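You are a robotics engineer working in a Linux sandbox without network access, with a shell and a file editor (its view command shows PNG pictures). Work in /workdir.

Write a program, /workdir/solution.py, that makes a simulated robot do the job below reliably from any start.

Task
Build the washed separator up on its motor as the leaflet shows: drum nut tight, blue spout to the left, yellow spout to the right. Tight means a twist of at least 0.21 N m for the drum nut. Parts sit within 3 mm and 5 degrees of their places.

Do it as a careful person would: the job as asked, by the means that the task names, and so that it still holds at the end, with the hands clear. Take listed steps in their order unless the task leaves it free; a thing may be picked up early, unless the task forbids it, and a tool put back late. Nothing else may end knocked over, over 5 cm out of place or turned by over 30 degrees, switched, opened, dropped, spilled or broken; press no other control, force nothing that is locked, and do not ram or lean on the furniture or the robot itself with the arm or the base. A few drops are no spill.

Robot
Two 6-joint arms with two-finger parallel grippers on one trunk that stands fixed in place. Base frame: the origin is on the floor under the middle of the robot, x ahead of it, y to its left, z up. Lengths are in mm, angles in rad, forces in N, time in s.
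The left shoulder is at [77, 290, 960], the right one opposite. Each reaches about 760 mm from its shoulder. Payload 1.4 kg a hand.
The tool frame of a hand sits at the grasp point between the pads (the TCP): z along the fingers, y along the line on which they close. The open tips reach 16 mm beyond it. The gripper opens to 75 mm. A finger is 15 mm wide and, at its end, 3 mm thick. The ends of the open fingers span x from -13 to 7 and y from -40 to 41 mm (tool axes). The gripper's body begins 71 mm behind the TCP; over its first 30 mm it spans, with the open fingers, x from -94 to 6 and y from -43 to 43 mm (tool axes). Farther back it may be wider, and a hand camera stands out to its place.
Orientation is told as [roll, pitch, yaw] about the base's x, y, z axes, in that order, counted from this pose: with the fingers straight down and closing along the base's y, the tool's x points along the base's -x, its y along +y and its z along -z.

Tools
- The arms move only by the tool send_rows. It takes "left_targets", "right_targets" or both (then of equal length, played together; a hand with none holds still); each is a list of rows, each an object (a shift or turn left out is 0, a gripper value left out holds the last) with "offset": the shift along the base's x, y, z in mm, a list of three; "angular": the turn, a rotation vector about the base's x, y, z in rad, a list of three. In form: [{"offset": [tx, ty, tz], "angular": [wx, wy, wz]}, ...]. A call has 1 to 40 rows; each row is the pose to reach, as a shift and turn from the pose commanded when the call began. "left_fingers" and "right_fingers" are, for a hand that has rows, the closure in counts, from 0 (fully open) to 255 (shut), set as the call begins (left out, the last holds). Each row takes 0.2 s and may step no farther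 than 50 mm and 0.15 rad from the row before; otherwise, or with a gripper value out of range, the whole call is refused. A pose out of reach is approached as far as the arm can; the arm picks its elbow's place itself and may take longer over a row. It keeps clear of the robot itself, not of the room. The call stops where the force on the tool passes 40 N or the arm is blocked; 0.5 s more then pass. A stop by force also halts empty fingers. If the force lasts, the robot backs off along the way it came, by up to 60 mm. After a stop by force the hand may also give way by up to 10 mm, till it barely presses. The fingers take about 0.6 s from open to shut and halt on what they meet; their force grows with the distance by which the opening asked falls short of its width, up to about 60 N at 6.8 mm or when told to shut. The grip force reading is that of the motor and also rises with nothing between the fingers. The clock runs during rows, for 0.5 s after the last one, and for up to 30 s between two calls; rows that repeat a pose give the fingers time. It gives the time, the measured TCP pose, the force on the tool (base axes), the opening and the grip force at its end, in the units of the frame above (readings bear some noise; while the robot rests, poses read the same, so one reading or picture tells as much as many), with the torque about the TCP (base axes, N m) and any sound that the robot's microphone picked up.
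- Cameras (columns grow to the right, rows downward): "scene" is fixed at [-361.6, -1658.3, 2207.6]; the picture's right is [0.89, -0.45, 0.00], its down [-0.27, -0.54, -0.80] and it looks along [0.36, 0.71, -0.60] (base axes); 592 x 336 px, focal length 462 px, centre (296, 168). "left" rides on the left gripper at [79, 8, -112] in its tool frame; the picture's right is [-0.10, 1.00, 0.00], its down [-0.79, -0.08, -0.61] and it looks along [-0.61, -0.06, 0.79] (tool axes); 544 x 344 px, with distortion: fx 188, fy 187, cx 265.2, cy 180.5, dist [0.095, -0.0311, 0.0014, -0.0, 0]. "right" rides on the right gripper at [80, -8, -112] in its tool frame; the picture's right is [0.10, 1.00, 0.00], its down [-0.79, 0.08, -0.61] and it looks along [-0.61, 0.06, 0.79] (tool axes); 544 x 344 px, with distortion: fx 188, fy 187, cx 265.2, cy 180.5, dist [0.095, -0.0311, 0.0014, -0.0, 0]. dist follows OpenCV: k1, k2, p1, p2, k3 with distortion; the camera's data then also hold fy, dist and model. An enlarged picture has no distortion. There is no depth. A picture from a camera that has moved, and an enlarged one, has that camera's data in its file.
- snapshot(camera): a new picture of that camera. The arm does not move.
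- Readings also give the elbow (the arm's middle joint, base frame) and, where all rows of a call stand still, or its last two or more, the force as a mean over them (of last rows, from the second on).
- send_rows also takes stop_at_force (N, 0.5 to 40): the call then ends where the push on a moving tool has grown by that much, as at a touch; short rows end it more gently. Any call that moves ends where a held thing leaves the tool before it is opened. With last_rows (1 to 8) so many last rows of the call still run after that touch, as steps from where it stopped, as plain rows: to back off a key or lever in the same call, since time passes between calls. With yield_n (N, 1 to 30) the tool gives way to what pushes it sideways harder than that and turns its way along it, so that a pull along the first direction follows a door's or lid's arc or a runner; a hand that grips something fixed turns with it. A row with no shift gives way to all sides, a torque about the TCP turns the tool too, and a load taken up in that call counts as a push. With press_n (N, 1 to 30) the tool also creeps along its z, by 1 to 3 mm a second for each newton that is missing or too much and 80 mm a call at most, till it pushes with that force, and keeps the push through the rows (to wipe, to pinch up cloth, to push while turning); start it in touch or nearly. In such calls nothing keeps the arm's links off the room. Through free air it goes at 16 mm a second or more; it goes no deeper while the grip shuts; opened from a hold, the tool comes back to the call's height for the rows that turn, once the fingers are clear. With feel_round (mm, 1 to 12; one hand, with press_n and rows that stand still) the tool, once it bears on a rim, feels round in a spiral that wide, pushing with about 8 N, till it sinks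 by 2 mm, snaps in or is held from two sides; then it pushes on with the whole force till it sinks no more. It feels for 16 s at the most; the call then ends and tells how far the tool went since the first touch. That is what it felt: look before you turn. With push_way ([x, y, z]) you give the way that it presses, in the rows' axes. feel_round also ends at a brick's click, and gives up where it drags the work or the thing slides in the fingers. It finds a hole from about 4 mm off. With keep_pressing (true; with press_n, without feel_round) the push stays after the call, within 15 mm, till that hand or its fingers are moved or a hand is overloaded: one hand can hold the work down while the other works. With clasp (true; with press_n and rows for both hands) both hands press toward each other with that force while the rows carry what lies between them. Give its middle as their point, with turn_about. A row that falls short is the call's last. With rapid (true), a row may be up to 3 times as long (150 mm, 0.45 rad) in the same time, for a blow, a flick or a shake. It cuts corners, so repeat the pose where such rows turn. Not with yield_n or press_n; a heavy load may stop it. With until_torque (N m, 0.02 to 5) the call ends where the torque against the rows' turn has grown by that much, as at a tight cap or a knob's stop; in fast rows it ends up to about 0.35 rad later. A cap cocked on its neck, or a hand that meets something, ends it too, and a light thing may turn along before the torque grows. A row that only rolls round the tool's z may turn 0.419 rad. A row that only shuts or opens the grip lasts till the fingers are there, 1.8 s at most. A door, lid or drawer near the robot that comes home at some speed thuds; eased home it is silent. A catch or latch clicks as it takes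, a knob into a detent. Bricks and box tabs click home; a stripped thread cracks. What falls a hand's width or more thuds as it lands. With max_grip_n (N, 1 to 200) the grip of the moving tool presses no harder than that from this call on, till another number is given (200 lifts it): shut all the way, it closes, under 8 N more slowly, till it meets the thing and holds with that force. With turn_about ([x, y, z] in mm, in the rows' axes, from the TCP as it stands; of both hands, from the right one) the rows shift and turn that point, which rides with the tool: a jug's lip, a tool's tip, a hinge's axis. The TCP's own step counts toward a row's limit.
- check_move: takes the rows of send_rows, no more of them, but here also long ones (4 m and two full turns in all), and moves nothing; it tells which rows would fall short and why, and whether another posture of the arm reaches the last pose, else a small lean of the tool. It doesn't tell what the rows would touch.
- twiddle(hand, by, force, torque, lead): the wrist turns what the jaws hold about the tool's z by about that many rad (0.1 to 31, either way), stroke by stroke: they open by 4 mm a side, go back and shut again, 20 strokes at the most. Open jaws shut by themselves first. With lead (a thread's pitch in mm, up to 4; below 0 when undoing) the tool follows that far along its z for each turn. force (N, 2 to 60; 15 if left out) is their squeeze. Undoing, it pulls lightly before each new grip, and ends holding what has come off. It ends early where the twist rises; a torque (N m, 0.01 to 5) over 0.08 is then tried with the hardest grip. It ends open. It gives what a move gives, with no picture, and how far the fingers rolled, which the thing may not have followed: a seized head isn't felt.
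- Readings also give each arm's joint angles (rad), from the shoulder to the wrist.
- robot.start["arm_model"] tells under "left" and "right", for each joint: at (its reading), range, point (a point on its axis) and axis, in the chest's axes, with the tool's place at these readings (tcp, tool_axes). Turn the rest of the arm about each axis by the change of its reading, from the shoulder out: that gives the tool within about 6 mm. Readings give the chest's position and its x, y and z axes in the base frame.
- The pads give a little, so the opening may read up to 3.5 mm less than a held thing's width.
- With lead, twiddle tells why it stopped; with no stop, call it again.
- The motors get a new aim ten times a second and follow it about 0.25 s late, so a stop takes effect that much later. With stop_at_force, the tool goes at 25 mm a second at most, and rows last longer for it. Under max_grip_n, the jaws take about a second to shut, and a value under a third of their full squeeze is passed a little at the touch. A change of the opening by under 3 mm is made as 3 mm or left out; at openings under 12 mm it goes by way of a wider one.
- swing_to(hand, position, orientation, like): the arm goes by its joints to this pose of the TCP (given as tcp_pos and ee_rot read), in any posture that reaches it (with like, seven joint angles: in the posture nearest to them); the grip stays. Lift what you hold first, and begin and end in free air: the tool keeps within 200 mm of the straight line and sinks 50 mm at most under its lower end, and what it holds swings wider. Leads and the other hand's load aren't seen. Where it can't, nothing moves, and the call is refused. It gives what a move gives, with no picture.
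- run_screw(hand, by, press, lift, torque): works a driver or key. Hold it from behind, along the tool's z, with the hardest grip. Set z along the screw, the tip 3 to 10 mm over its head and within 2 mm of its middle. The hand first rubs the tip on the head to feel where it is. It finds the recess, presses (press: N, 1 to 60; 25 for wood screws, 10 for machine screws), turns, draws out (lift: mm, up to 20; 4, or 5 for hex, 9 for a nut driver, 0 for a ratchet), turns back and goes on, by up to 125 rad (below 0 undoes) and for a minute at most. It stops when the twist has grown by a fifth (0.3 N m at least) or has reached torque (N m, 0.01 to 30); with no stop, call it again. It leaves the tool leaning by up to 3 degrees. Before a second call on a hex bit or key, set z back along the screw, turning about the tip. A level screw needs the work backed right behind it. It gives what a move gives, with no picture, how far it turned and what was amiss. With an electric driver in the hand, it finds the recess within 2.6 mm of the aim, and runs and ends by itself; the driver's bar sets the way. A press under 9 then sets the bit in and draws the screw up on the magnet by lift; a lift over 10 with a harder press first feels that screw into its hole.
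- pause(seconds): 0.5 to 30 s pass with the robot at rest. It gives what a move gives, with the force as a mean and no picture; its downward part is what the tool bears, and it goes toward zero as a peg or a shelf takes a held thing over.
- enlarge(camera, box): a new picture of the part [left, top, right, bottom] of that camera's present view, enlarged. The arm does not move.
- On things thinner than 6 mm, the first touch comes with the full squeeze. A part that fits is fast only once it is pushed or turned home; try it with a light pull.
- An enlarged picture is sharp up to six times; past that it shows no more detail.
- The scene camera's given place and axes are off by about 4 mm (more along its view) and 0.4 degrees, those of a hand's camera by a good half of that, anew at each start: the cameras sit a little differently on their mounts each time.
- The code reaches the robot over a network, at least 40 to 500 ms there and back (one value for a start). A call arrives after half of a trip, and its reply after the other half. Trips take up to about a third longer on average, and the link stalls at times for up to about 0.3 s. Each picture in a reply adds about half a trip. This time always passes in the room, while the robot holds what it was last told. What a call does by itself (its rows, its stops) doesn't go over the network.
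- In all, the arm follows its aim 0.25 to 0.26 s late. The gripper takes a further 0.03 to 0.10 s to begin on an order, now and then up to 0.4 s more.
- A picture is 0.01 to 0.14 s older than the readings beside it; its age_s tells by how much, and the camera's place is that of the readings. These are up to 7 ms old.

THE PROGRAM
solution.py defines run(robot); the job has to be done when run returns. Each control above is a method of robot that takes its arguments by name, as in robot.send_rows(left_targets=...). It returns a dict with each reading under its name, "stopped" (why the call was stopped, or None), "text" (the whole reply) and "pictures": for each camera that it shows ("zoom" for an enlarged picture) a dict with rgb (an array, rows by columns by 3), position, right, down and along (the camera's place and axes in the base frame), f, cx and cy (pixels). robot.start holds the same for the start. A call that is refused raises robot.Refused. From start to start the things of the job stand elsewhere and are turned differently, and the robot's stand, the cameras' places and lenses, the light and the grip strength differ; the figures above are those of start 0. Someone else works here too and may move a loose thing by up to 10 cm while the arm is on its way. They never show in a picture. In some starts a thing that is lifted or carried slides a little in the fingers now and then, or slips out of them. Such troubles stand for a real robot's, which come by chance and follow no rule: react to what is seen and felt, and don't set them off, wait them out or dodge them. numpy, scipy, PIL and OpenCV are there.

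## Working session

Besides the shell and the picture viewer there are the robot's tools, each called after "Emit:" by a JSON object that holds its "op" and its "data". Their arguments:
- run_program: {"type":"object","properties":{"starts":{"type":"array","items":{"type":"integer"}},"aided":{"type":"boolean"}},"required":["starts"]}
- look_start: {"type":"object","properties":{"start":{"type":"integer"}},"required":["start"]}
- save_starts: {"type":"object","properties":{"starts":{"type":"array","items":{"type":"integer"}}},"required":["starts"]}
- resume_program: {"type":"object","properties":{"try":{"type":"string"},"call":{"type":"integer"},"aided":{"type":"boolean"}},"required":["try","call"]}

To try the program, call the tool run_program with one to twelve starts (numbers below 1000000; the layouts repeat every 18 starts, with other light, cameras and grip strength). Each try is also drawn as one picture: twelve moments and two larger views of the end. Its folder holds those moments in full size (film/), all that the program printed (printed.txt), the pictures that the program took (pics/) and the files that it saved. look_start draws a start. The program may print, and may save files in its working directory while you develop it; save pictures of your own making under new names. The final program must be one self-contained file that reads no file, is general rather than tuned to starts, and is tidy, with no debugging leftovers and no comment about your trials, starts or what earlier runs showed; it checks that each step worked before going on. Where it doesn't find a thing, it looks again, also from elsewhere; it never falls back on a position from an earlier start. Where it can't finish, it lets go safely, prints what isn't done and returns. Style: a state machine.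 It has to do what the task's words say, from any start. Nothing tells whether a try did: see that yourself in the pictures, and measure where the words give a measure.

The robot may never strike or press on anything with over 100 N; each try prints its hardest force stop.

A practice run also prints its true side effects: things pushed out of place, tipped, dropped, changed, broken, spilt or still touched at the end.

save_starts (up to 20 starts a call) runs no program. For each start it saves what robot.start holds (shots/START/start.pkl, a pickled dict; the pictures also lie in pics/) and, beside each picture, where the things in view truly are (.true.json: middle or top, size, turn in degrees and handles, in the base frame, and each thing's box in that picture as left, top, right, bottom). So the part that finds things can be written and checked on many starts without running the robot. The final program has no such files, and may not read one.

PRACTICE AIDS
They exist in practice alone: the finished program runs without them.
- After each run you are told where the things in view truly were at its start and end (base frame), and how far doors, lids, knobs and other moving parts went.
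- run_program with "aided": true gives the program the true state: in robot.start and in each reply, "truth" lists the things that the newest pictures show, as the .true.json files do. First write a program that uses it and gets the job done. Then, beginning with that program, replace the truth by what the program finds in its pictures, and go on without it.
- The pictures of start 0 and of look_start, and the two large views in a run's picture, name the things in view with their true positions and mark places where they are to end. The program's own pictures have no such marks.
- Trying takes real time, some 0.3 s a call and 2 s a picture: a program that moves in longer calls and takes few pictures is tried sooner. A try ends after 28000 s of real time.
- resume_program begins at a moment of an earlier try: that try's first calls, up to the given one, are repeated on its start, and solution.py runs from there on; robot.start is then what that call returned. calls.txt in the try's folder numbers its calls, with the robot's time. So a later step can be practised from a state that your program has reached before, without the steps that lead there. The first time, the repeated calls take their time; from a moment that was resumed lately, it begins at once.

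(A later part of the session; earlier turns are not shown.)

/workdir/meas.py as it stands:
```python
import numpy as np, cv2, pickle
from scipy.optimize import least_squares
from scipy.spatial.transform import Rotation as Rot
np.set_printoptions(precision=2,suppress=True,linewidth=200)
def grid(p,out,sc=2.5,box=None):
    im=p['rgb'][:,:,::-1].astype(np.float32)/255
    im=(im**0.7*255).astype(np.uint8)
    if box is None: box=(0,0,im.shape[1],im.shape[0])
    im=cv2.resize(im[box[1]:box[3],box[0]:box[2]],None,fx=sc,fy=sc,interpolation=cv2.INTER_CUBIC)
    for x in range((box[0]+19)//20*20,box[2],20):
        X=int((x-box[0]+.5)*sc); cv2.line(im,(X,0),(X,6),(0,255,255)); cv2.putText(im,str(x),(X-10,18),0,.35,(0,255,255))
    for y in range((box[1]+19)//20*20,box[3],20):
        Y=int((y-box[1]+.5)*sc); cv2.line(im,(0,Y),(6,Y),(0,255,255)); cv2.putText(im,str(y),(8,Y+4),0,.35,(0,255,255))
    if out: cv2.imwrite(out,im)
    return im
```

```bash
cd /workdir; python3 - <<'E'
from meas import *
log,T=pickle.load(open('runs/006_start7/log.pkl','rb'))
F=[l for l in log if l[0]=='fing']
print([(l[1],l[2][l[1]+'_opening'],l[2][l[1]+'_gripper_force']) for l in F])
for s in (7,8,5,35):
  lg,T=pickle.load(open(f'runs/006_start{s}/log.pkl','rb'))
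  for l in [l for l in lg if l[0]=='fing'][::6]:
    h=l[1];r=l[2];p=l[3]
    R=Rot.from_euler('xyz',r[h+'_ee_rot']).as_matrix()@np.diag([-1,1,-1])
    print(s,h,R.T@(p['position']-r[h+'_tcp_pos']),(np.array([p['right'],p['down'],p['along']])@R).round(3).tolist(),p['f'],p['fy'],p['cx'],p['cy'],p['dist'].tolist())
a=np.vstack([np.hstack([grid(F[i][3],None,1.6,(90,120,440,344)) for i in (0,2,4)]),np.hstack([grid(F[i][4],None,560/544) for i in (0,2,4)])])
cv2.imwrite('v/a.png',a)
E
```

```text
[('right', 75.0, 0.0), ('right', 57.0, 0.1), ('right', 31.0, 0.1), ('right', 16.1, 0.0), ('right', 0.0, 44.4), ('right', 74.2, 0.1), ('left', 75.0, 0.0), ('left', 57.0, 0.1), ('left', 31.0, 0.1), ('left', 16.1, 0.0), ('left', 0.0, 44.0), ('left', 74.5, 0.0)]
7 right [  77.87   -7.92 -112.09] [[0.097, 0.995, -0.0], [-0.786, 0.076, -0.613], [-0.61, 0.059, 0.79]] 188.0 187.0 265.2 180.5 [0.095, -0.0311, 0.0014, -0.0, 0.0]
7 left [  80.12    7.62 -111.52] [[-0.097, 0.995, -0.0], [-0.787, -0.077, -0.613], [-0.61, -0.06, 0.79]] 188.0 187.0 265.2 180.5 [0.095, -0.0311, 0.0014, -0.0, 0.0]
8 right [  79.19   -7.6  -113.35] [[0.097, 0.995, 0.001], [-0.788, 0.077, -0.611], [-0.608, 0.058, 0.792]] 188.0 187.0 265.2 180.5 [0.095, -0.0311, 0.0014, -0.0, 0.0]
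8 left [  80.12    8.05 -111.75] [[-0.098, 0.995, 0.001], [-0.787, -0.077, -0.612], [-0.608, -0.06, 0.791]] 188.0 187.0 265.2 180.5 [0.095, -0.0311, 0.0014, -0.0, 0.0]
5 right [  78.29   -8.64 -112.3 ] [[0.097, 0.995, 0.001], [-0.786, 0.077, -0.613], [-0.61, 0.058, 0.79]] 188.0 187.0 265.2 180.5 [0.095, -0.0311, 0.0014, -0.0, 0.0]
5 left [  79.51    7.38 -111.63] [[-0.097, 0.995, 0.002], [-0.787, -0.075, -0.613], [-0.61, -0.061, 0.79]] 188.0 187.0 265.2 180.5 [0.095, -0.0311, 0.0014, -0.0, 0.0]
35 right [  78.98   -8.   -113.2 ] [[0.097, 0.995, 0.0], [-0.787, 0.077, -0.612], [-0.609, 0.059, 0.791]] 188.0 187.0 265.2 180.5 [0.095, -0.0311, 0.0014, -0.0, 0.0]
35 left [  80.28    7.71 -111.8 ] [[-0.098, 0.995, -0.001], [-0.787, -0.078, -0.612], [-0.609, -0.059, 0.791]] 188.0 187.0 265.2 180.5 [0.095, -0.0311, 0.0014, -0.0, 0.0]
```

View /workdir/v/a.png

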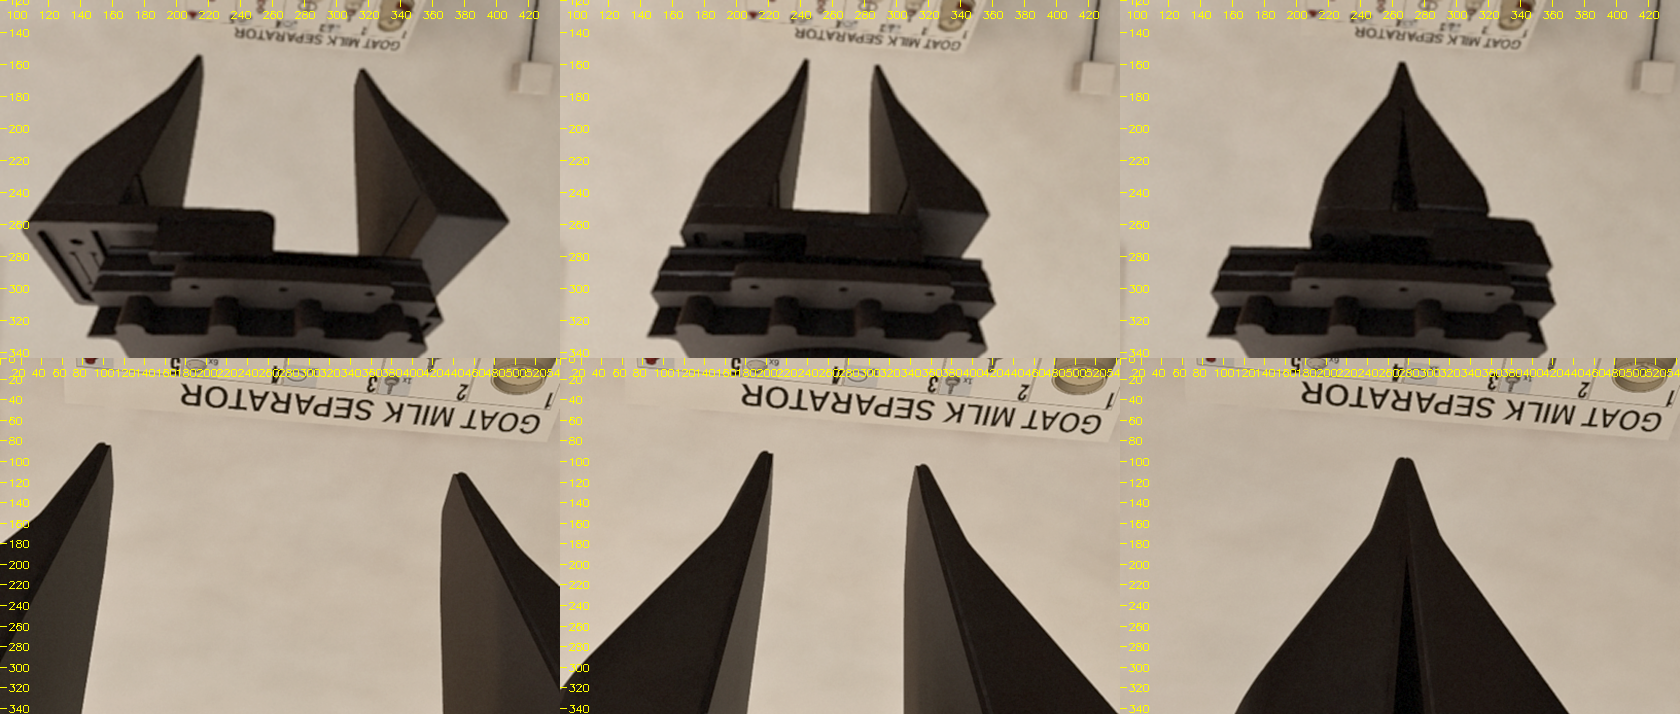

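```bash
cd /workdir; python3 - <<'E'
from meas import *
for s in (7,8,5,35):
  lg,T=pickle.load(open(f'runs/006_start{s}/log.pkl','rb'))
  F=[l for l in lg if l[0]=='fing']
  for i in (0,6):
    h=F[i][1];out=[]
    r=F[i][2];p=F[i][4]
    R=Rot.from_euler('xyz',r[h+'_ee_rot']).as_matrix()@np.diag([-1,1,-1])
    C=R.T@(p['position']-r[h+'_tcp_pos']);M=np.array([p['right'],p['down'],p['along']])@R
    obs=[]
    for l in F[i:i+4]:
        p=l[4];g=cv2.GaussianBlur(p['rgb'].mean(2),(0,0),.7);bg=np.median(g[150:200,262:280])
        m=(g<0.55*bg+0.45*25).astype(np.uint8)
        n,lab,st,_=cv2.connectedComponentsWithStats(m)
        cs=sorted([k for k in range(1,n) if st[k,4]>3000 and st[k,1]+st[k,3]>=343],key=lambda k:st[k,0])
        if len(cs)!=2: continue
        for sg,k in zip((-1,1),cs):
            ys,xs=np.nonzero(lab==k);y0=ys.min();x=xs[ys<=y0+2].mean()
            obs.append((sg,l[2][h+'_opening'],(x+.5-p['cx'])/p['f'],(y0-p['cy'])/p['f']))
            if len(out)<2: out.append((round(float(x),1),int(y0)))
    def res(x):
        o=[]
        for sg,w,u,v in obs:
            c=M@(np.array([x[0],x[1]+sg*(w/2+x[3]),x[2]])-C);o+=[c[0]/c[2]-u,c[1]/c[2]-v]
        return np.array(o)*640
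    f=least_squares(res,[0,0,16,1])
    print(s,h,out,C,f.x,np.abs(f.fun).max().round(1),len(obs))
E
```

```text
7 right [(98.8, 82), (446.7, 111)] [  77.87   -7.92 -112.09] [ 3.63  0.16 12.09  1.6 ] 0.6 8
7 left [(103.3, 111), (442.3, 81)] [  80.12    7.62 -111.52] [11.22  0.9   8.99 -0.63] 85.9 8
8 right [(105.0, 67), (443.1, 96)] [  79.19   -7.6  -113.35] [ 5.79  0.39 18.07  1.98] 20.1 8
8 left [(108.7, 97), (448.5, 67)] [  80.12    8.05 -111.75] [ 6.95  1.7  17.16  1.54] 1.0 8
5 right [(90.7, 68), (441.8, 97)] [  78.29   -8.64 -112.3 ] [ 6.48 -2.48 13.43  1.8 ] 0.6 8
5 left [(109.2, 113), (454.3, 84)] [  79.51    7.38 -111.63] [ 3.57  1.36 14.11  1.76] 0.4 8
35 right [(93.5, 66), (447.2, 85)] [  79.05   -8.   -113.28] [ 9.12 -1.2  11.44  1.41] 8.7 8
35 left [(113.1, 101), (459.8, 71)] [  80.34    7.71 -111.88] [ 9.7   3.19 14.92  1.4 ] 71.5 8
```

```bash
cd /workdir; python3 - <<'E'
from meas import *
lg,T=pickle.load(open(f'runs/006_start7/log.pkl','rb'))
F=[l for l in lg if l[0]=='fing'];h='right';r=F[0][2];p=F[0][3]
R=Rot.from_euler('xyz',r[h+'_ee_rot']).as_matrix()@np.diag([-1,1,-1])
C=R.T@(p['position']-r[h+'_tcp_pos'])+[2.2,-.16,3.2];M=np.array([p['right'],p['down'],p['along']])@R
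def ray(p,u,v):
    if 'dist' in p:
        K=np.array([[p['f'],0,p['cx']],[0,p['fy'],p['cy']],[0,0,1]]);x=cv2.undistortPoints(np.array([[[u,v]]],float),K,p['dist'])[0,0]
    else: x=[(u+.5-p['cx'])/p['f'],(v+.5-p['cy'])/p['f']]
    return M.T@[x[0],x[1],1]
def on(p,u,v,ax,val): d=ray(p,u,v);return C+d*(val-C[ax])/d[ax]
z=F[0][4];w=F[0][3]
print('inner face')
for u,v in [(441,113),(427,150),(427,200),(428,280),(430,344),(480,200),(535,320)]: print((u,v),on(z,u,v,1,37.5))
for u,v in [(313,250),(314,282),(350,240),(362,255)]: print((u,v),on(w,u,v,1,37.5))
print('closed outer')
z=F[4][4];w=F[4][3]
for u,v in [(281,98),(308,172),(360,245),(435,344),(267,98),(241,168),(180,244),(112,344)]: print((u,v),on(z,u,v,0,6))
for u,v in [(310,225),(320,245),(220,218),(210,245)]: print((u,v),on(w,u,v,0,6))
# two-view points: corner of finger base
def tri(obs):
    def res(x):
        o=[]
        for l,u,v,sg in obs:
            d=ray(l[3],u,v);P=x+[0,sg*l[2]['right_opening']/2,0]-C;o+=list(np.cross(d/np.linalg.norm(d),P))
        return o
    f=least_squares(res,[0,10,-50]);return f.x,np.abs(f.fun).max()
print(tri([(F[0],408,257,1),(F[2],358,253,1)]))
print(tri([(F[0],104,255,-1),(F[2],167,260,-1)]))
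print(tri([(F[0],133,221,-1),(F[2],188,223,-1),(F[4],221,218,-1)]))
E
```

```text
inner face
(441, 113) [ 5.71 37.5  14.1 ]
(427, 150) [-5.89 37.5  15.84]
(427, 200) [-13.41  37.5    6.22]
(428, 280) [-24.31  37.5   -8.9 ]
(430, 344) [-31.82  37.5  -20.77]
(480, 200) [  7.47  37.5  -18.32]
(535, 320) [  9.33  37.5  -47.68]
(313, 250) [-38.35  37.5  -31.97]
(314, 282) [-49.92  37.5  -48.07]
(350, 240) [  9.1   37.5  -56.36]
(362, 255) [ 12.68  37.5  -65.67]
closed outer
(281, 98) [ 6.    1.16 14.32]
(308, 172) [  6.     6.04 -11.94]
(360, 245) [  6.    13.99 -30.96]
(435, 344) [  6.    22.84 -50.5 ]
(267, 98) [ 6.   -1.96 13.82]
(241, 168) [  6.    -6.74 -12.3 ]
(180, 244) [  6.   -15.81 -33.69]
(112, 344) [  6.   -22.79 -53.85]
(310, 225) [  6.    21.86 -46.92]
(320, 245) [  6.    24.25 -58.01]
(220, 218) [  6.   -23.32 -46.13]
(210, 245) [  6.   -24.6  -61.13]
(array([  6.49,  24.78, -60.86]), np.float64(0.018600295928884236))
(array([  8.67, -22.58, -68.96]), np.float64(0.5751668203578788))
(array([  9.33, -21.35, -51.57]), np.float64(1.9957591537228296))
```

```bash
cd /workdir; cat > vis.py <<'E'
import numpy as np, cv2
from scipy.spatial.transform import Rotation as Rot
def turn(w): return cv2.Rodrigues(np.asarray(w,float))[0]
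def rotvec(R): return Rot.from_matrix(R).as_rotvec()
def unit(v): return v/np.linalg.norm(v,axis=-1,keepdims=True)
class View:
    def __init__(s,pic,eye=None,axes=None):
        s.rgb=np.asarray(pic['rgb']); s.h,s.w=s.rgb.shape[:2]
        s.img=cv2.GaussianBlur(s.rgb.astype(np.float32),(0,0),0.7)
        s.f=np.array([pic['f'],pic.get('fy',pic['f'])]); s.dist=pic.get('dist')
        s.c=np.array([pic['cx'],pic['cy']])-0.5
        s.eye=np.array(pic['position'],float) if eye is None else eye
        s.axes=Rot.from_matrix(np.array([pic['right'],pic['down'],pic['along']]).T).as_matrix() if axes is None else axes
        s.hidden=np.zeros((s.h,s.w),np.uint8)
    def project(s,P):
        c=(P-s.eye)@s.axes; n=c[...,:2]/np.maximum(c[...,2:],1.0)
        if s.dist is not None:
            k1,k2,p1,p2=s.dist[:4]; x,y=n[...,0],n[...,1]; r=np.minimum(x*x+y*y,3.2); g=1+k1*r+k2*r*r
            n=np.stack([x*g+2*p1*x*y+p2*(r+2*x*x),y*g+p1*(r+2*y*y)+2*p2*x*y],-1)
        return n*s.f+s.c
    def free(s,uv,m=2):
        u,v=np.rint(np.clip(uv,-9,9999)).astype(int).T
        ok=(u>=m)&(u<s.w-m)&(v>=m)&(v<s.h-m)
        return ok&(s.hidden[np.clip(v,0,s.h-1),np.clip(u,0,s.w-1)]==0)
    def sample(s,uv):
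        uv=uv.astype(np.float32); return cv2.remap(s.img,uv[...,0],uv[...,1],cv2.INTER_LINEAR,borderMode=cv2.BORDER_REPLICATE)
    def steps(s,uv,nrm,reach,along=1.5):
        t=np.arange(-reach-1,reach+1.01,0.5); tan=nrm[:,::-1]*[1,-1]
        line=uv[:,None]+t[None,:,None]*nrm[:,None]
        c=sum(s.sample(line+k*along*tan[:,None]) for k in(-1,0,1))/3
        g=np.linalg.norm(c[:,4:]-c[:,:-4],axis=2)
        return t[2:-2],g,c[:,2:-2].mean(2)
CELL=0.25
class Shape:
    def __init__(s,profile,rims,limbs=()):
        s.profile=np.array(profile,float); s.rims=np.array(rims,float); s.limbs=np.array(limbs,float).reshape(-1,4)
        s.radius=s.profile[:,0].max(); s.z0=s.profile[:,1].min(); s.top=s.profile[:,1].max()
        g=np.zeros((int((s.top-s.z0)/CELL)+5,int(s.radius/CELL)+4),np.uint8)
        cv2.fillPoly(g,[np.rint((s.profile-[0,s.z0-2*CELL])/CELL).astype(np.int32)],1)
        s.solid=g>0
    def blocks(s,P,eye,skip=1.2):
        d=unit(eye-P); a=(d[:,:2]**2).sum(1)+1e-9; b=(P[:,:2]*d[:,:2]).sum(1); c=(P[:,:2]**2).sum(1)-s.radius**2
        root=np.sqrt(np.maximum(b*b-a*c,0)); dz=np.where(np.abs(d[:,2])<1e-6,1e-6,d[:,2])
        za,zb=(s.z0-P[:,2])/dz,(s.top-P[:,2])/dz
        lo=np.maximum.reduce([(-b-root)/a,np.minimum(za,zb),np.full(len(P),skip)])
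        hi=np.minimum.reduce([(-b+root)/a,np.maximum(za,zb),np.linalg.norm(eye-P,axis=1)])
        out=np.zeros(len(P),bool); k=np.nonzero(hi>lo)[0]
        if len(k):
            t=lo[k,None]+(hi-lo)[k,None]*np.linspace(0,1,70); Q=P[k,None]+t[...,None]*d[k,None]
            i=np.clip(np.rint((Q[...,2]-s.z0)/CELL).astype(int)+2,0,s.solid.shape[0]-1)
            j=np.clip(np.rint(np.hypot(Q[...,0],Q[...,1])/CELL).astype(int),0,s.solid.shape[1]-1)
            out[k]=s.solid[i,j].any(1)
        return out
    def outline(s,eye,gap):
        P,T,I=[],[],[]
        for i,(r,z) in enumerate(s.rims[:,:2]):
            a=np.linspace(0,2*np.pi,int(np.clip(2*np.pi*r/gap,14,160)),endpoint=False)
            P.append(np.c_[r*np.cos(a),r*np.sin(a),np.full(len(a),z)]); T.append(np.c_[-np.sin(a),np.cos(a),0*a]); I.append(np.full(len(a),i))
        for i,(r1,z1,r2,z2) in enumerate(s.limbs):
            k=(r1+(r2-r1)*(eye[2]-z1)/(z2-z1))/(np.hypot(*eye[:2])+1e-6)
            if abs(k)<0.95:
                for a in np.arctan2(eye[1],eye[0])+np.array([1,-1])*np.arccos(k):
                    A,B=np.array([[r1*np.cos(a),r1*np.sin(a),z1],[r2*np.cos(a),r2*np.sin(a),z2]])
                    t=np.linspace(0.1,0.9,int(np.clip(abs(z2-z1)/gap,2,40)))[:,None]
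                    P.append(A+t*(B-A)); T.append(unit(B-A)+0*t); I.append(np.full(len(t),len(s.rims)+i))
        P,T,I=np.vstack(P),np.vstack(T),np.concatenate(I)
        out=np.where((I>=len(s.rims))[:,None],unit(P*[1,1,0]+1e-9)*0.6,0)
        keep=~s.blocks(P+out,eye)
        return P[keep],T[keep],I[keep]
def peaks(view,uv,nrm,reach,sigma):
    t,g,mean=view.steps(uv,nrm,reach)
    top=(g[:,1:-1]>=g[:,:-2])&(g[:,1:-1]>g[:,2:])
    rel=g[:,1:-1]/(mean[:,1:-1]+30)
    sc=np.where(top&(rel>0.07),rel/(rel+0.25)*np.exp(-0.5*(t[1:-1]/sigma)**2),0)
    k=sc.argmax(1); n=np.arange(len(k)); a,b,c=g[n,k],g[n,k+1],g[n,k+2]
    off=t[k+1]+0.25*(a-c)/np.minimum(a-2*b+c,-1e-6)
    r=rel[n,k]
    return off,np.where(sc[n,k]>0,r/(r+0.15),0)
FINGER=np.array([[7,0,16],[7,3,16],[-6,0,16],[-6,3,16],[7,7,-12],[-13.5,0,6],[-26,0,-12],[-26,5,-12],[7,0,-12]],float)
ROOT=np.array([[7,7,-12],[-26,0,-12],[-26,5,-12],[7,0,-12],[7,24,-47],[7,25,-68],[7,0,-68],[-62,0,-66],[-62,20,-66]],float)
BODY=np.array([[x,y,z] for x in(7,-60) for y in(-45,45) for z in(-60,-95)],float)
def hide_hand(view,p,R,opening,grow=2.0):
    T=R@np.diag([-1.,1,-1])
    hulls=[BODY]+[(f+[0,opening/2,0])*[1,s,1] for f in(FINGER,ROOT) for s in(1,-1)]
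    for H in hulls:
        uv=np.clip(view.project(p+H@T.T),-4000,4000)
        cv2.fillConvexPoly(view.hidden,cv2.convexHull(np.rint(uv).astype(np.int32)),1)
    k=int(grow*view.f[0]/130)*2+3
    view.hidden=cv2.dilate(view.hidden,np.ones((k,k),np.uint8))
def draw(view,Ps,sc=1,col=None):
    im=(255*(view.rgb[:,:,::-1]/255.)**0.75).astype(np.uint8)
    im[view.hidden>0]=im[view.hidden>0]//2+np.uint8([50,0,0])
    im=cv2.resize(im,None,fx=sc,fy=sc,interpolation=cv2.INTER_CUBIC)
    for k,P in enumerate(Ps):
        for u,v in (view.project(P)+.5)*sc-.5:
            if abs(u)<3000 and abs(v)<3000: cv2.circle(im,(int(u*16),int(v*16)),12,[(0,255,0),(255,0,255),(0,255,255)][k%3],-1,cv2.LINE_AA,4)
    return im
E
cat > geom.py <<'E'
# measure rims: multi-view, free pose per view, free r/z
from vis import *
from kin import *
from scipy.optimize import least_squares
import pickle
np.set_printoptions(precision=2,suppress=True,linewidth=200)
def search(view,sh,pos,R,span):
    eye=R.T@(view.eye-pos); d=np.linalg.norm(eye); P,T,I=sh.outline(eye,4*d/view.f[0])
    gx=cv2.Sobel(view.img,cv2.CV_32F,1,0)/4; gy=cv2.Sobel(view.img,cv2.CV_32F,0,1)/4; m=view.img.mean(2)+30
    a,b,c=(gx*gx).sum(2),(gx*gy).sum(2),(gy*gy).sum(2); g=np.sqrt(a+c)/m; w=g/(g+.25)/(a+c+1e-3)*(view.hidden==0)
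    F=cv2.GaussianBlur(np.dstack([(a-c)*w,2*b*w]),(0,0),1.5)
    best=None
    for k in np.linspace(.86,1.14,15):
        p=view.eye+(pos-view.eye)*k
        uv=view.project(p+P@R.T); t=unit(view.project(p+(P+.1*T)@R.T)-uv); an=2*np.arctan2(t[:,0],-t[:,1])
        uv=np.rint(uv).astype(int); pad=span+900
        G=cv2.copyMakeBorder(F,pad,pad,pad,pad,cv2.BORDER_CONSTANT); S=0
        for (u,v),x in zip(uv+pad,an):
            W=G[v-span:v+span+1,u-span:u+span+1]; S=S+W[...,0]*np.cos(x)+W[...,1]*np.sin(x)
        v,u=np.unravel_index(S.argmax(),S.shape)
        if best is None or S.max()>best[0]: best=(S.max(),p,u-span,v-span)
    s,p,u,v=best; c=view.axes.T@(p-view.eye); c2=c+np.array([u,v,0])*c[2]/view.f[0]
    W=turn(np.cross(unit(view.axes@c),unit(view.axes@c2)))
    return view.eye+W@(p-view.eye),W@R
def measure(views,poss,sh,fix,span=100,tie=(),sig=(5,3,3,2,1.5,1,1),poses=None):
    poses=poses or [search(v,sh,np.array(p,float),np.eye(3),span) for v,p in zip(views,poss)]
    rims0=sh.rims.copy(); n=len(rims0)
    for it,sg in enumerate(sig):
        obs=[]
        for v,(p,R) in zip(views,poses):
            eye=R.T@(v.eye-p); sh.rims,keep=rims0,sh.rims; P,T,I=sh.outline(eye,4*np.linalg.norm(eye)/v.f[0]); sh.rims=keep
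            k=I<n;P,T,I=P[k],T[k],I[k]; D=unit(P*[1,1,0]); P=D*sh.rims[I,:1]+sh.rims[I,1:2]*[0,0,1]
            uv=v.project(p+P@R.T); t=unit(v.project(p+(P+.1*T)@R.T)-uv); nr=t[:,::-1]*[1,-1]
            off,w=peaks(v,uv,nr,int(2.5*sg)+1,sg); w=w*v.free(uv)
            obs.append((D,I,uv+off[:,None]*nr,nr,w))
        def res(x,full=False):
            rm=x[:2*n].reshape(n,2); o=[]
            for k,(v,(p,R),(D,I,q,nr,w)) in enumerate(zip(views,poses,obs)):
                d=x[2*n+5*k:][:5]; P=D*rm[I,:1]+rm[I,1:2]*[0,0,1]
                o.append(((v.project(p+d[:3]+P@(turn([d[3]/100,d[4]/100,0])@R).T)-q)*nr).sum(1)*w)
            if full: return o
            pr=(rm-rims0)*(.3 if it>1 else 5)
            for i,j in fix: pr[i,j]*=300
            return np.concatenate(o+[pr.ravel(),[30*(rm[a,j]-rm[b,j]) for a,b,j in tie]])
        f=least_squares(lambda x:(lambda r:np.r_[np.sign(r[:-2*n-len(tie)])*np.sqrt(np.log1p((r[:-2*n-len(tie)]/(.4*sg))**2))*.4*sg,r[-2*n-len(tie):]])(res(x)),np.r_[sh.rims.ravel(),np.zeros(5*len(views))],max_nfev=15)
        x=f.x; out=res(x,True); sh.rims=x[:2*n].reshape(n,2)
        poses=[(p+x[2*n+5*k:][:3],turn([*x[2*n+5*k+3:][:2]/100,0])@R) for k,(p,R) in enumerate(poses)]
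    e=np.concatenate(out);I=np.concatenate([o[1] for o in obs]);w=np.concatenate([o[4] for o in obs])
    print('  '+'; '.join(f'{r:.2f},{z:.2f} ({((I==i)&(w>0)&(abs(e)<.7)).sum()}/{(I==i).sum()})' for i,(r,z) in enumerate(sh.rims)))
    print('  tilt',[np.degrees(R[:2,2]).round(1).tolist() for p,R in poses],[p.round(1).tolist() for p,R in poses])
    ims=[]
    for v,(p,R),(D,I,q,nr,w) in zip(views,poses,obs):
        ims.append(draw(v,[p+(D*sh.rims[I,:1]+sh.rims[I,1:2]*[0,0,1])@R.T]))
    return ims,poses
E
cat > m1.py <<'E'
from geom import *
L=dict(pickle.load(open('runs/004_start7/log.pkl','rb')))
Z=lambda n:View(L[n]['pictures']['zoom'])
ims=[]
print('disc');sh=Shape([(29,0),(14.5,17),(9,17),(9,15.5),(14,15.5),(27.5,0)],[(29,0),(14.5,17),(9,17)])
ims+=measure([Z('disc')],[(472,-225,750)],sh,[(0,0),(0,1)],tie=[(1,2,1)])[0]
print('cover');sh=Shape([(34.5,0),(34.5,18),(17,40),(17,48),(9.3,48),(9.3,38),(32,17),(32,0)],[(34.5,18),(17,40),(17,48),(9.3,48),(34.5,0)])
ims+=measure([Z('cover')],[(347,2,730)],sh,[(0,0),(2,1)],tie=[(2,3,1),(1,2,0),(0,4,0)])[0]
print('base');sh=Shape([(0,0),(35,0),(35,10),(30,10),(30,12),(27,12),(14.5,27),(8.5,27),(8.5,80),(7,83),(5.5,83),(5.5,40),(0,40)],[(35,10),(30,12),(27,12),(14.5,27),(8.5,27),(7,83),(5.5,83),(35,0)])
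ims+=measure([Z('base')],[(412,113,730)],sh,[(0,0),(5,1)],tie=[(1,2,1),(3,4,1),(5,6,1),(0,7,0)])[0]
print('chamber');sh=Shape([(0,5),(50,0),(58,8),(58,12),(28,12),(28,43),(26,43),(26,12),(0,12)],[(58,12),(28,43),(26,43),(28,12),(3.5,12),(26,12)])
ims+=measure([Z('chamber')],[(364,619,730)],sh,[(0,0),(1,1)],tie=[(1,2,1)])[0]
print('blue');sh=Shape([(58,0),(58,34),(51,34),(51,5),(42,5),(42,12),(40,12),(40,0)],[(58,34),(51,34),(40,12),(42,12),(58,6)])
ims+=measure([Z('blue')],[(371,273,730)],sh,[(0,0),(0,1)],tie=[(0,1,1),(2,3,1),(0,4,0)])[0]
print('yellow');sh=Shape([(58,0),(58,50),(51,50),(51,5),(42,5),(42,12),(40,12),(40,0)],[(58,50),(51,50),(40,12),(42,12),(58,6)])
ims+=measure([Z('yellow')],[(601,267,730)],sh,[(0,0),(0,1)],tie=[(0,1,1),(2,3,1),(0,4,0)])[0]
print('motor');sh=Shape([(0,0),(72,0),(58,110),(51,110),(51,90),(0,90)],[(58,110),(51,110),(14,92),(4,105),(51,90)])
ims+=measure([Z('motor1'),Z('motor2')],[(535,105,730)]*2,sh,[(0,0),(0,1)],tie=[(0,1,1),(1,4,0)],span=130)[0]
print('bowl');sh=Shape([(0,0),(26,0),(83,60),(83,78),(80,78),(78,50),(50,25),(0,25)],[(83,78),(80,78),(9,30),(6,30)])
ims+=measure([Z('bowl')],[(562,488,730)],sh,[(0,0),(0,1)],tie=[(0,1,1),(2,3,1)])[0]
cv2.imwrite('v/a.png',np.vstack([np.hstack(ims[i:i+3]) for i in(0,3,6)]))
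E
python3 m1.py
```

```text
disc
  29.00,0.00 (104/117); 14.48,16.52 (96/96); 9.67,16.52 (52/60)
  tilt [[4.6, -0.7]] [[469.1, -227.0, 752.2]]
cover
  34.50,19.50 (127/127); 17.50,38.75 (33/33); 17.51,48.00 (82/82); 9.70,48.00 (45/45); 34.50,-0.61 (50/63)
  tilt [[-1.0, 3.9]] [[346.9, -16.6, 730.3]]
base
  35.00,12.80 (112/112); 29.95,13.92 (62/94); 26.45,13.92 (82/83); 14.79,28.16 (38/39); 8.50,28.16 (6/12); 6.91,83.00 (7/25); 4.91,83.00 (13/19); 35.00,12.84 (49/49)
  tilt [[-2.9, 3.3]] [[417.3, 96.6, 734.7]]
chamber
  58.00,8.62 (152/160); 26.45,43.00 (66/88); 26.45,43.00 (62/82); 29.57,10.81 (28/28); 3.86,9.64 (14/14); 25.72,9.94 (37/40)
  tilt [[-4.3, -1.8]] [[369.6, 633.0, 735.1]]
blue
  58.00,34.00 (147/160); 51.87,34.00 (144/156); 39.54,13.88 (89/123); 39.54,13.88 (88/129); 58.00,6.01 (53/53)
  tilt [[-3.5, 1.6]] [[380.3, 267.9, 730.7]]
yellow
  58.00,50.00 (127/160); 51.85,50.00 (123/152); 40.28,13.76 (43/70); 40.34,13.76 (44/71); 58.00,5.82 (64/64)
  tilt [[-3.4, 0.9]] [[611.2, 265.5, 738.6]]
motor
  58.00,110.00 (245/312); 51.90,110.00 (251/293); 13.63,91.27 (82/84); 3.71,103.88 (28/28); 51.90,90.14 (101/153)
  tilt [[-2.4, 2.6], [-2.4, 2.6]] [[553.4, 75.8, 732.5], [553.9, 77.0, 731.9]]
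bowl
  83.00,78.00 (101/160); 83.00,78.00 (101/160); 10.99,27.41 (11/19); 6.16,27.41 (6/14)
  tilt [[-8.5, -2.6]] [[606.6, 506.3, 762.5]]
```

View /workdir/v/a.png

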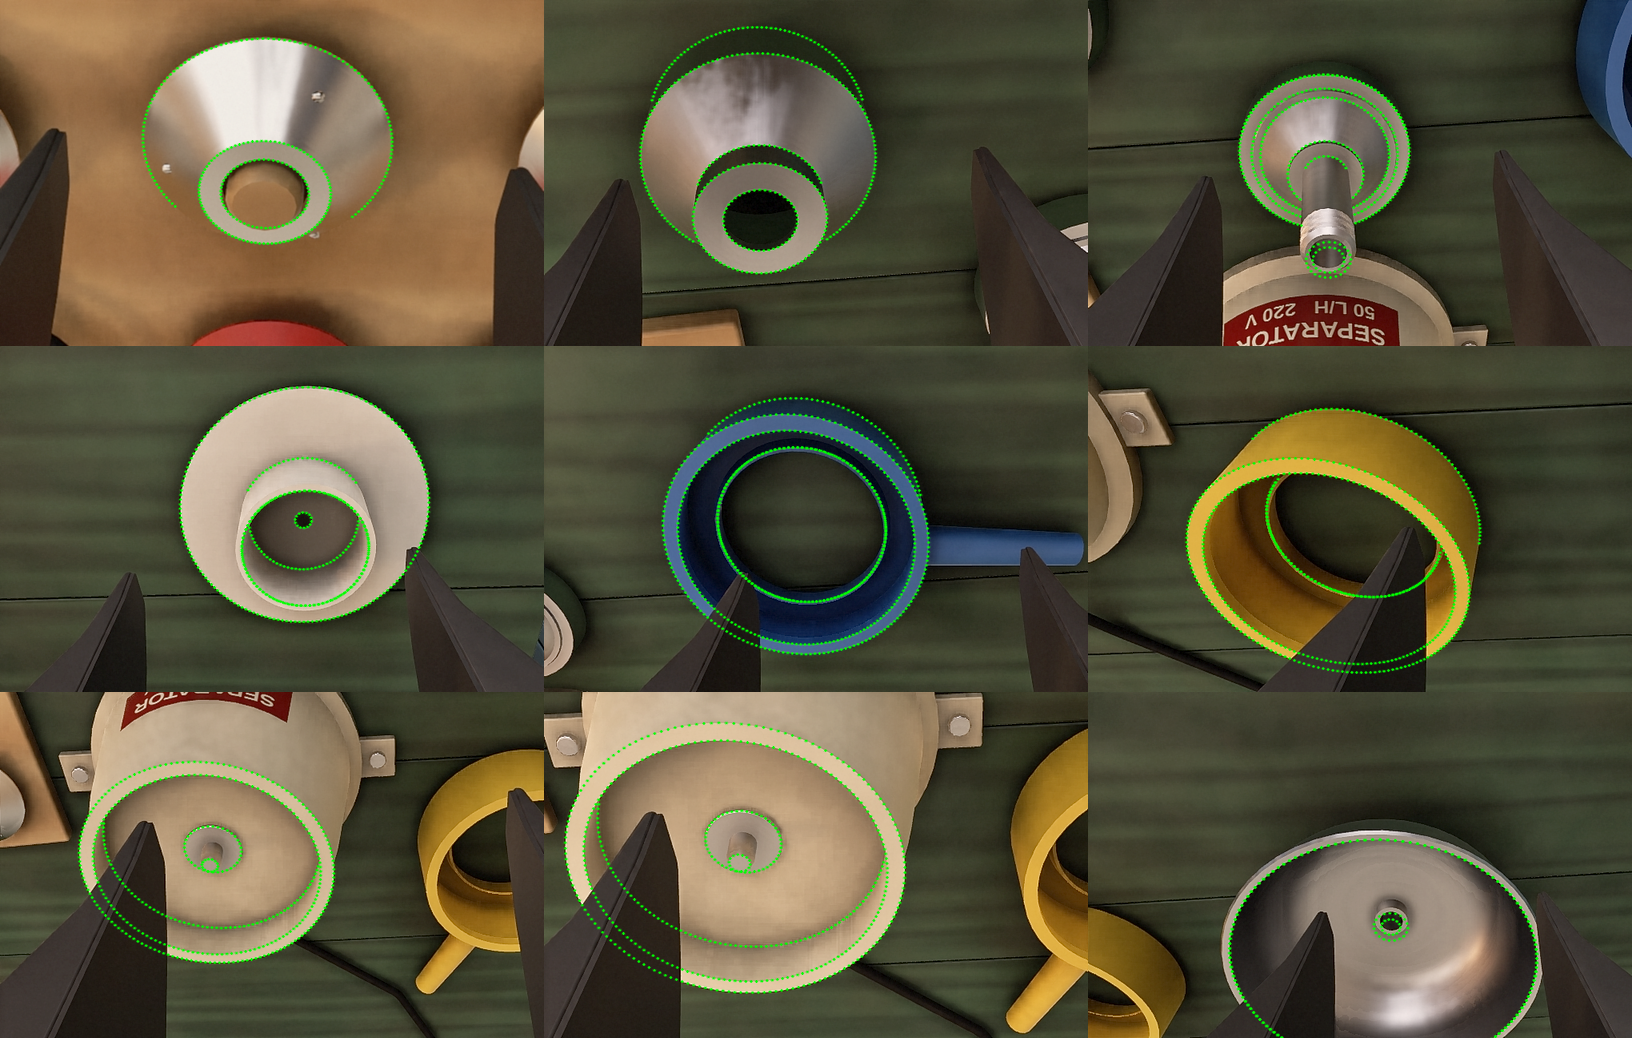

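```bash
cd /workdir; cat > cal1.py <<'E'
from geom import *
import sys
DISC=Shape([(29,0),(14.5,16.5),(9.67,16.5),(9.67,15.5),(14,15.5),(27.5,0)],[(29,0),(14.5,16.5),(9.67,16.5)])
RING=Shape([(31,0),(34.5,0),(34.5,3.5),(31,3.5)],[(34.5,1.75),(31,1.75)])
def rack(T):
    P=np.array([t['centre'][:2] for t in T if t['name'] in('cone disc','dividing disc','rubber ring')]);nm=[t['name'] for t in T if t['name'] in('cone disc','dividing disc','rubber ring')]
    c=P.mean(0);y=np.radians([t['yaw'] for t in T if t['name']=='cone disc'][0])
    G=np.rint((P-c)@rz(y)[:2,:2]/44)*44
    f=least_squares(lambda x:(G@rz(x[0])[:2,:2].T+x[1:]-P).ravel(),[y,*c])
    return [(n,np.r_[p,750]) for n,p in zip(nm,G@rz(f.x[0])[:2,:2].T+f.x[1:])]
def pts(v,items):
    P,T=[],[]
    for n,p in items:
        sh={'cone disc':DISC}.get(n)
        if sh is None: continue
        a,b,_=sh.outline(v.eye-p,3*np.linalg.norm(v.eye-p)/v.f[0]);P.append(a+p);T.append(b)
    return np.vstack(P),np.vstack(T)
def fitcam(v,items):
    gx=cv2.Sobel(v.img,cv2.CV_32F,1,0)/4; gy=cv2.Sobel(v.img,cv2.CV_32F,0,1)/4; m=v.img.mean(2)+30
    a,b,c=(gx*gx).sum(2),(gx*gy).sum(2),(gy*gy).sum(2); g=np.sqrt(a+c)/m; w=g/(g+.25)/(a+c+1e-3)*(v.hidden==0)
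    F=cv2.GaussianBlur(np.dstack([(a-c)*w,2*b*w]),(0,0),1.5)
    P,T=pts(v,items);P,T=P[::2],T[::2];e0,A0=v.eye.copy(),v.axes.copy()
    def score(x):
        v.axes=A0@turn(x[:3]);v.eye=e0+x[3:]
        uv=v.project(P);t=unit(v.project(P+.1*T)-uv);an=2*np.arctan2(t[:,0],-t[:,1]);uv=uv.astype(np.float32)
        S=cv2.remap(F,uv[None,:,0],uv[None,:,1],cv2.INTER_LINEAR)[0];return (S[:,0]*np.cos(an)+S[:,1]*np.sin(an)).sum()
    cand=sorted([(score(np.array([a,b,c,0,0,0])),a,b,c) for a in np.arange(-.18,.18,.015) for b in np.arange(-.15,.15,.015) for c in(-.05,0,.05)])[::-1]
    best=None
    for s,a,b,c in cand[:4]:
        v.axes=A0@turn([a,b,c]);v.eye=e0.copy()
        for sg in(5,4,3,3,2,2,1.5,1,1,1):
            P2,T2=pts(v,items) if sg in(5,1.5) else (P2,T2)
            uv=v.project(P2);nr=unit(v.project(P2+.1*T2)-uv)[:,::-1]*[1,-1];off,w=peaks(v,uv,nr,int(2.5*sg)+1,sg);w=w*v.free(uv)
            e1,A1=v.eye,v.axes;J=[]
            for d in np.eye(6):
                v.axes=A1@turn(d[:3]*1e-4);v.eye=e1+d[3:]*1e-2;J.append(((v.project(P2)-uv)*nr).sum(1)/1e-2)
            J=np.array(J).T;x=np.zeros(6)
            for k in range(3):
                W=w/(1+((off-J@x)/(.5*sg))**2);H=J.T@(J*W[:,None]);x=np.linalg.solve(H+np.eye(6)*.02*sg,J.T@(W*off))
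            v.axes=A1@turn(x[:3]*1e-2);v.eye=e1+x[3:]
        good=(w>0)&(abs(off)<.6)
        if best is None or good.sum()>best[0]: best=(good.sum(),v.free(uv).sum(),v.eye,v.axes,np.sqrt(np.diag(np.linalg.inv(H+1e-9*np.eye(6))))[3:].max()*.25,H)
    v.eye,v.axes=best[2:4];return best
if __name__=='__main__':
  for s in sys.argv[1:]:
    lg,T=pickle.load(open(f'runs/006_start{s}/log.pkl','rb'));items=rack(T);out=[];ims=[]
    for kind,h,r,pic,cmd in lg:
        if kind=='fing':continue
        v=View(pic);e0,A0=v.eye.copy(),v.axes.copy();p=np.array(r[h+'_tcp_pos']);R=Rot.from_euler('xyz',r[h+'_ee_rot']).as_matrix()
        hide_hand(v,p,R,75,3)
        b=fitcam(v,items)
        out.append(dict(kind=kind,h=h,p=p,R=R,cmd=cmd,e0=e0,A0=A0,e=v.eye,A=v.axes,good=b[0],n=b[1],sd=b[4],H=b[5],j=r[h+'_joint angles']))
        if len(ims)<6 and len(out)%8==1: ims.append(draw(v,[pts(v,items)[0]]))
    pickle.dump(out,open(f'v/cal{s}.pkl','wb'));cv2.imwrite(f'v/cal{s}.png',np.vstack([np.hstack(ims[:3]),np.hstack(ims[3:])]))
E
export OMP_NUM_THREADS=1 OPENBLAS_NUM_THREADS=1; time (python3 cal1.py 7 8 & python3 cal1.py 5 35; wait); python3 - <<'E'
from geom import *
for o in pickle.load(open('v/cal7.pkl','rb'))[:27]:
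    print(o['kind'][0],o['good'],o['n'],round(o['sd'],2),o['p'],o['p']-o['cmd'][0],o['e']-o['e0'],np.degrees(rotvec(o['A']@o['A0'].T)))
E
```

```text
c 196 290 0.84 [ 392.8 -249.3  974.3] [-0.42 -1.3   0.31] [-9.81  6.1  -3.19] [-0.77 -3.85 -2.6 ]
c 81 240 2.92 [ 264.1 -445.4  955.9] [ 1.68 -1.52  1.66] [-36.13  -2.68 -22.69] [ 0.64 -7.    9.69]
c 163 271 1.2 [ 357.1 -265.5 1020.1] [-1.13 -0.14  0.5 ] [-7.77  6.78 -7.74] [-1.11 -4.12 -2.4 ]
c 107 178 1.5 [283.2  -5.  921.6] [ 0.41 -0.63  0.38] [-8.97 12.98 -8.48] [ 3.47 -4.47 -1.79]
c 174 249 0.8 [ 350.  -120.5  964.5] [-0.62  0.48 -3.84] [-7.41 10.69 -7.74] [ 1.63 -4.97 -1.93]
c 212 288 0.68 [425.6 -95.5 954.8] [-2.1  -0.31  1.91] [-10.84   9.45  -8.94] [ 0.91 -5.46 -1.86]
c 117 207 1.6 [312.4  23.5 949.3] [0.49 0.11 1.17] [-8.72 13.7  -5.59] [ 2.99 -4.2  -1.97]
c 150 258 1.13 [255.7 -96.5 933.7] [0.65 0.69 0.13] [-11.38  14.37  -7.52] [ 4.09 -3.91 -1.86]
c 172 274 0.71 [ 305.1 -110.9  941.1] [-1.26 -0.5   0.07] [-7.48 13.96 -6.37] [ 3.21 -4.97 -1.61]
s 175 274 0.71 [ 306.  -108.8  941.1] [-0.36 -1.4   0.07] [-6.43 13.59 -5.36] [ 3.26 -4.81 -1.68]
s 172 276 0.71 [ 306.6 -106.3  941.3] [ 0.24 -1.9   0.27] [-5.88 12.81 -6.52] [ 3.31 -4.97 -1.8 ]
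s 173 276 0.71 [ 307.  -106.8  941.2] [0.64 0.6  0.17] [-6.52 12.96 -6.31] [ 3.3  -4.88 -1.69]
s 176 273 0.71 [ 306.  -109.6  940.4] [-0.36  0.8  -0.63] [-7.26 13.53 -5.43] [ 3.26 -4.81 -1.55]
s 174 276 0.72 [ 306.  -112.7  940.6] [-0.36  0.7  -0.43] [-7.02 14.01 -6.79] [ 3.11 -5.   -1.61]
s 169 271 0.71 [ 305.8 -112.6  935.8] [-0.56  0.8   0.77] [-7.16 13.5  -6.12] [ 3.23 -4.93 -1.58]
s 167 264 0.72 [ 305.5 -113.2  930.5] [-0.86  0.2   1.47] [-7.52 13.14 -6.53] [ 3.24 -5.04 -1.51]
s 169 269 0.72 [ 305.8 -113.4  934. ] [-0.56 -0.   -1.03] [-7.49 13.37 -6.75] [ 3.23 -5.06 -1.54]
s 172 274 0.71 [ 305.6 -113.7  938.6] [-0.76 -0.3  -2.43] [-6.53 13.31 -5.87] [ 3.22 -4.86 -1.58]
c 218 301 0.57 [ 359.1 -140.   925.7] [-0.9   0.4   0.13] [-7.45 11.39 -3.76] [ 1.84 -4.04 -2.17]
c 133 219 1.27 [311.   40.1 934.8] [-0.04 -1.22  0.03] [-12.67  13.96 -11.18] [ 3.61 -3.92 -1.77]
c 134 222 1.31 [ 282.4 -129.   971.2] [ 0.46  1.41 -0.67] [-11.94  10.04 -13.24] [ 1.99 -4.79 -1.81]
c 99 158 1.36 [ 325.7 -346.   939.8] [-1.9   0.15 -0.38] [-10.6    4.18   0.7 ] [-2.38 -3.28 -2.48]
c 168 256 1.11 [317.1 -86.9 984.9] [-0.66 -1.65  0.13] [-10.25  12.05  -9.73] [ 1.61 -3.97 -2.21]
c 145 187 0.98 [ 343.  -208.2  928.3] [-1.42  1.29  0.  ] [ -9.86   8.44 -11.68] [ 0.   -4.94 -1.95]
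c 176 270 0.7 [ 333.9 -139.3  933.4] [-0.28  0.1  -0.2 ] [-6.11 11.5  -6.8 ] [ 2.18 -4.74 -2.15]
c 92 146 1.8 [ 301.7 -235.7  923. ] [0.87 0.58 0.03] [-8.21  6.49 -9.87] [-0.24 -4.59 -2.  ]
c 105 172 1.28 [ 328.5 -318.   954. ] [-0.83  0.06 -1.79] [-8.37  4.79 -5.05] [-1.54 -3.92 -2.19]
real	0m51.993s
user	1m41.149s
sys	0m1.751s
```

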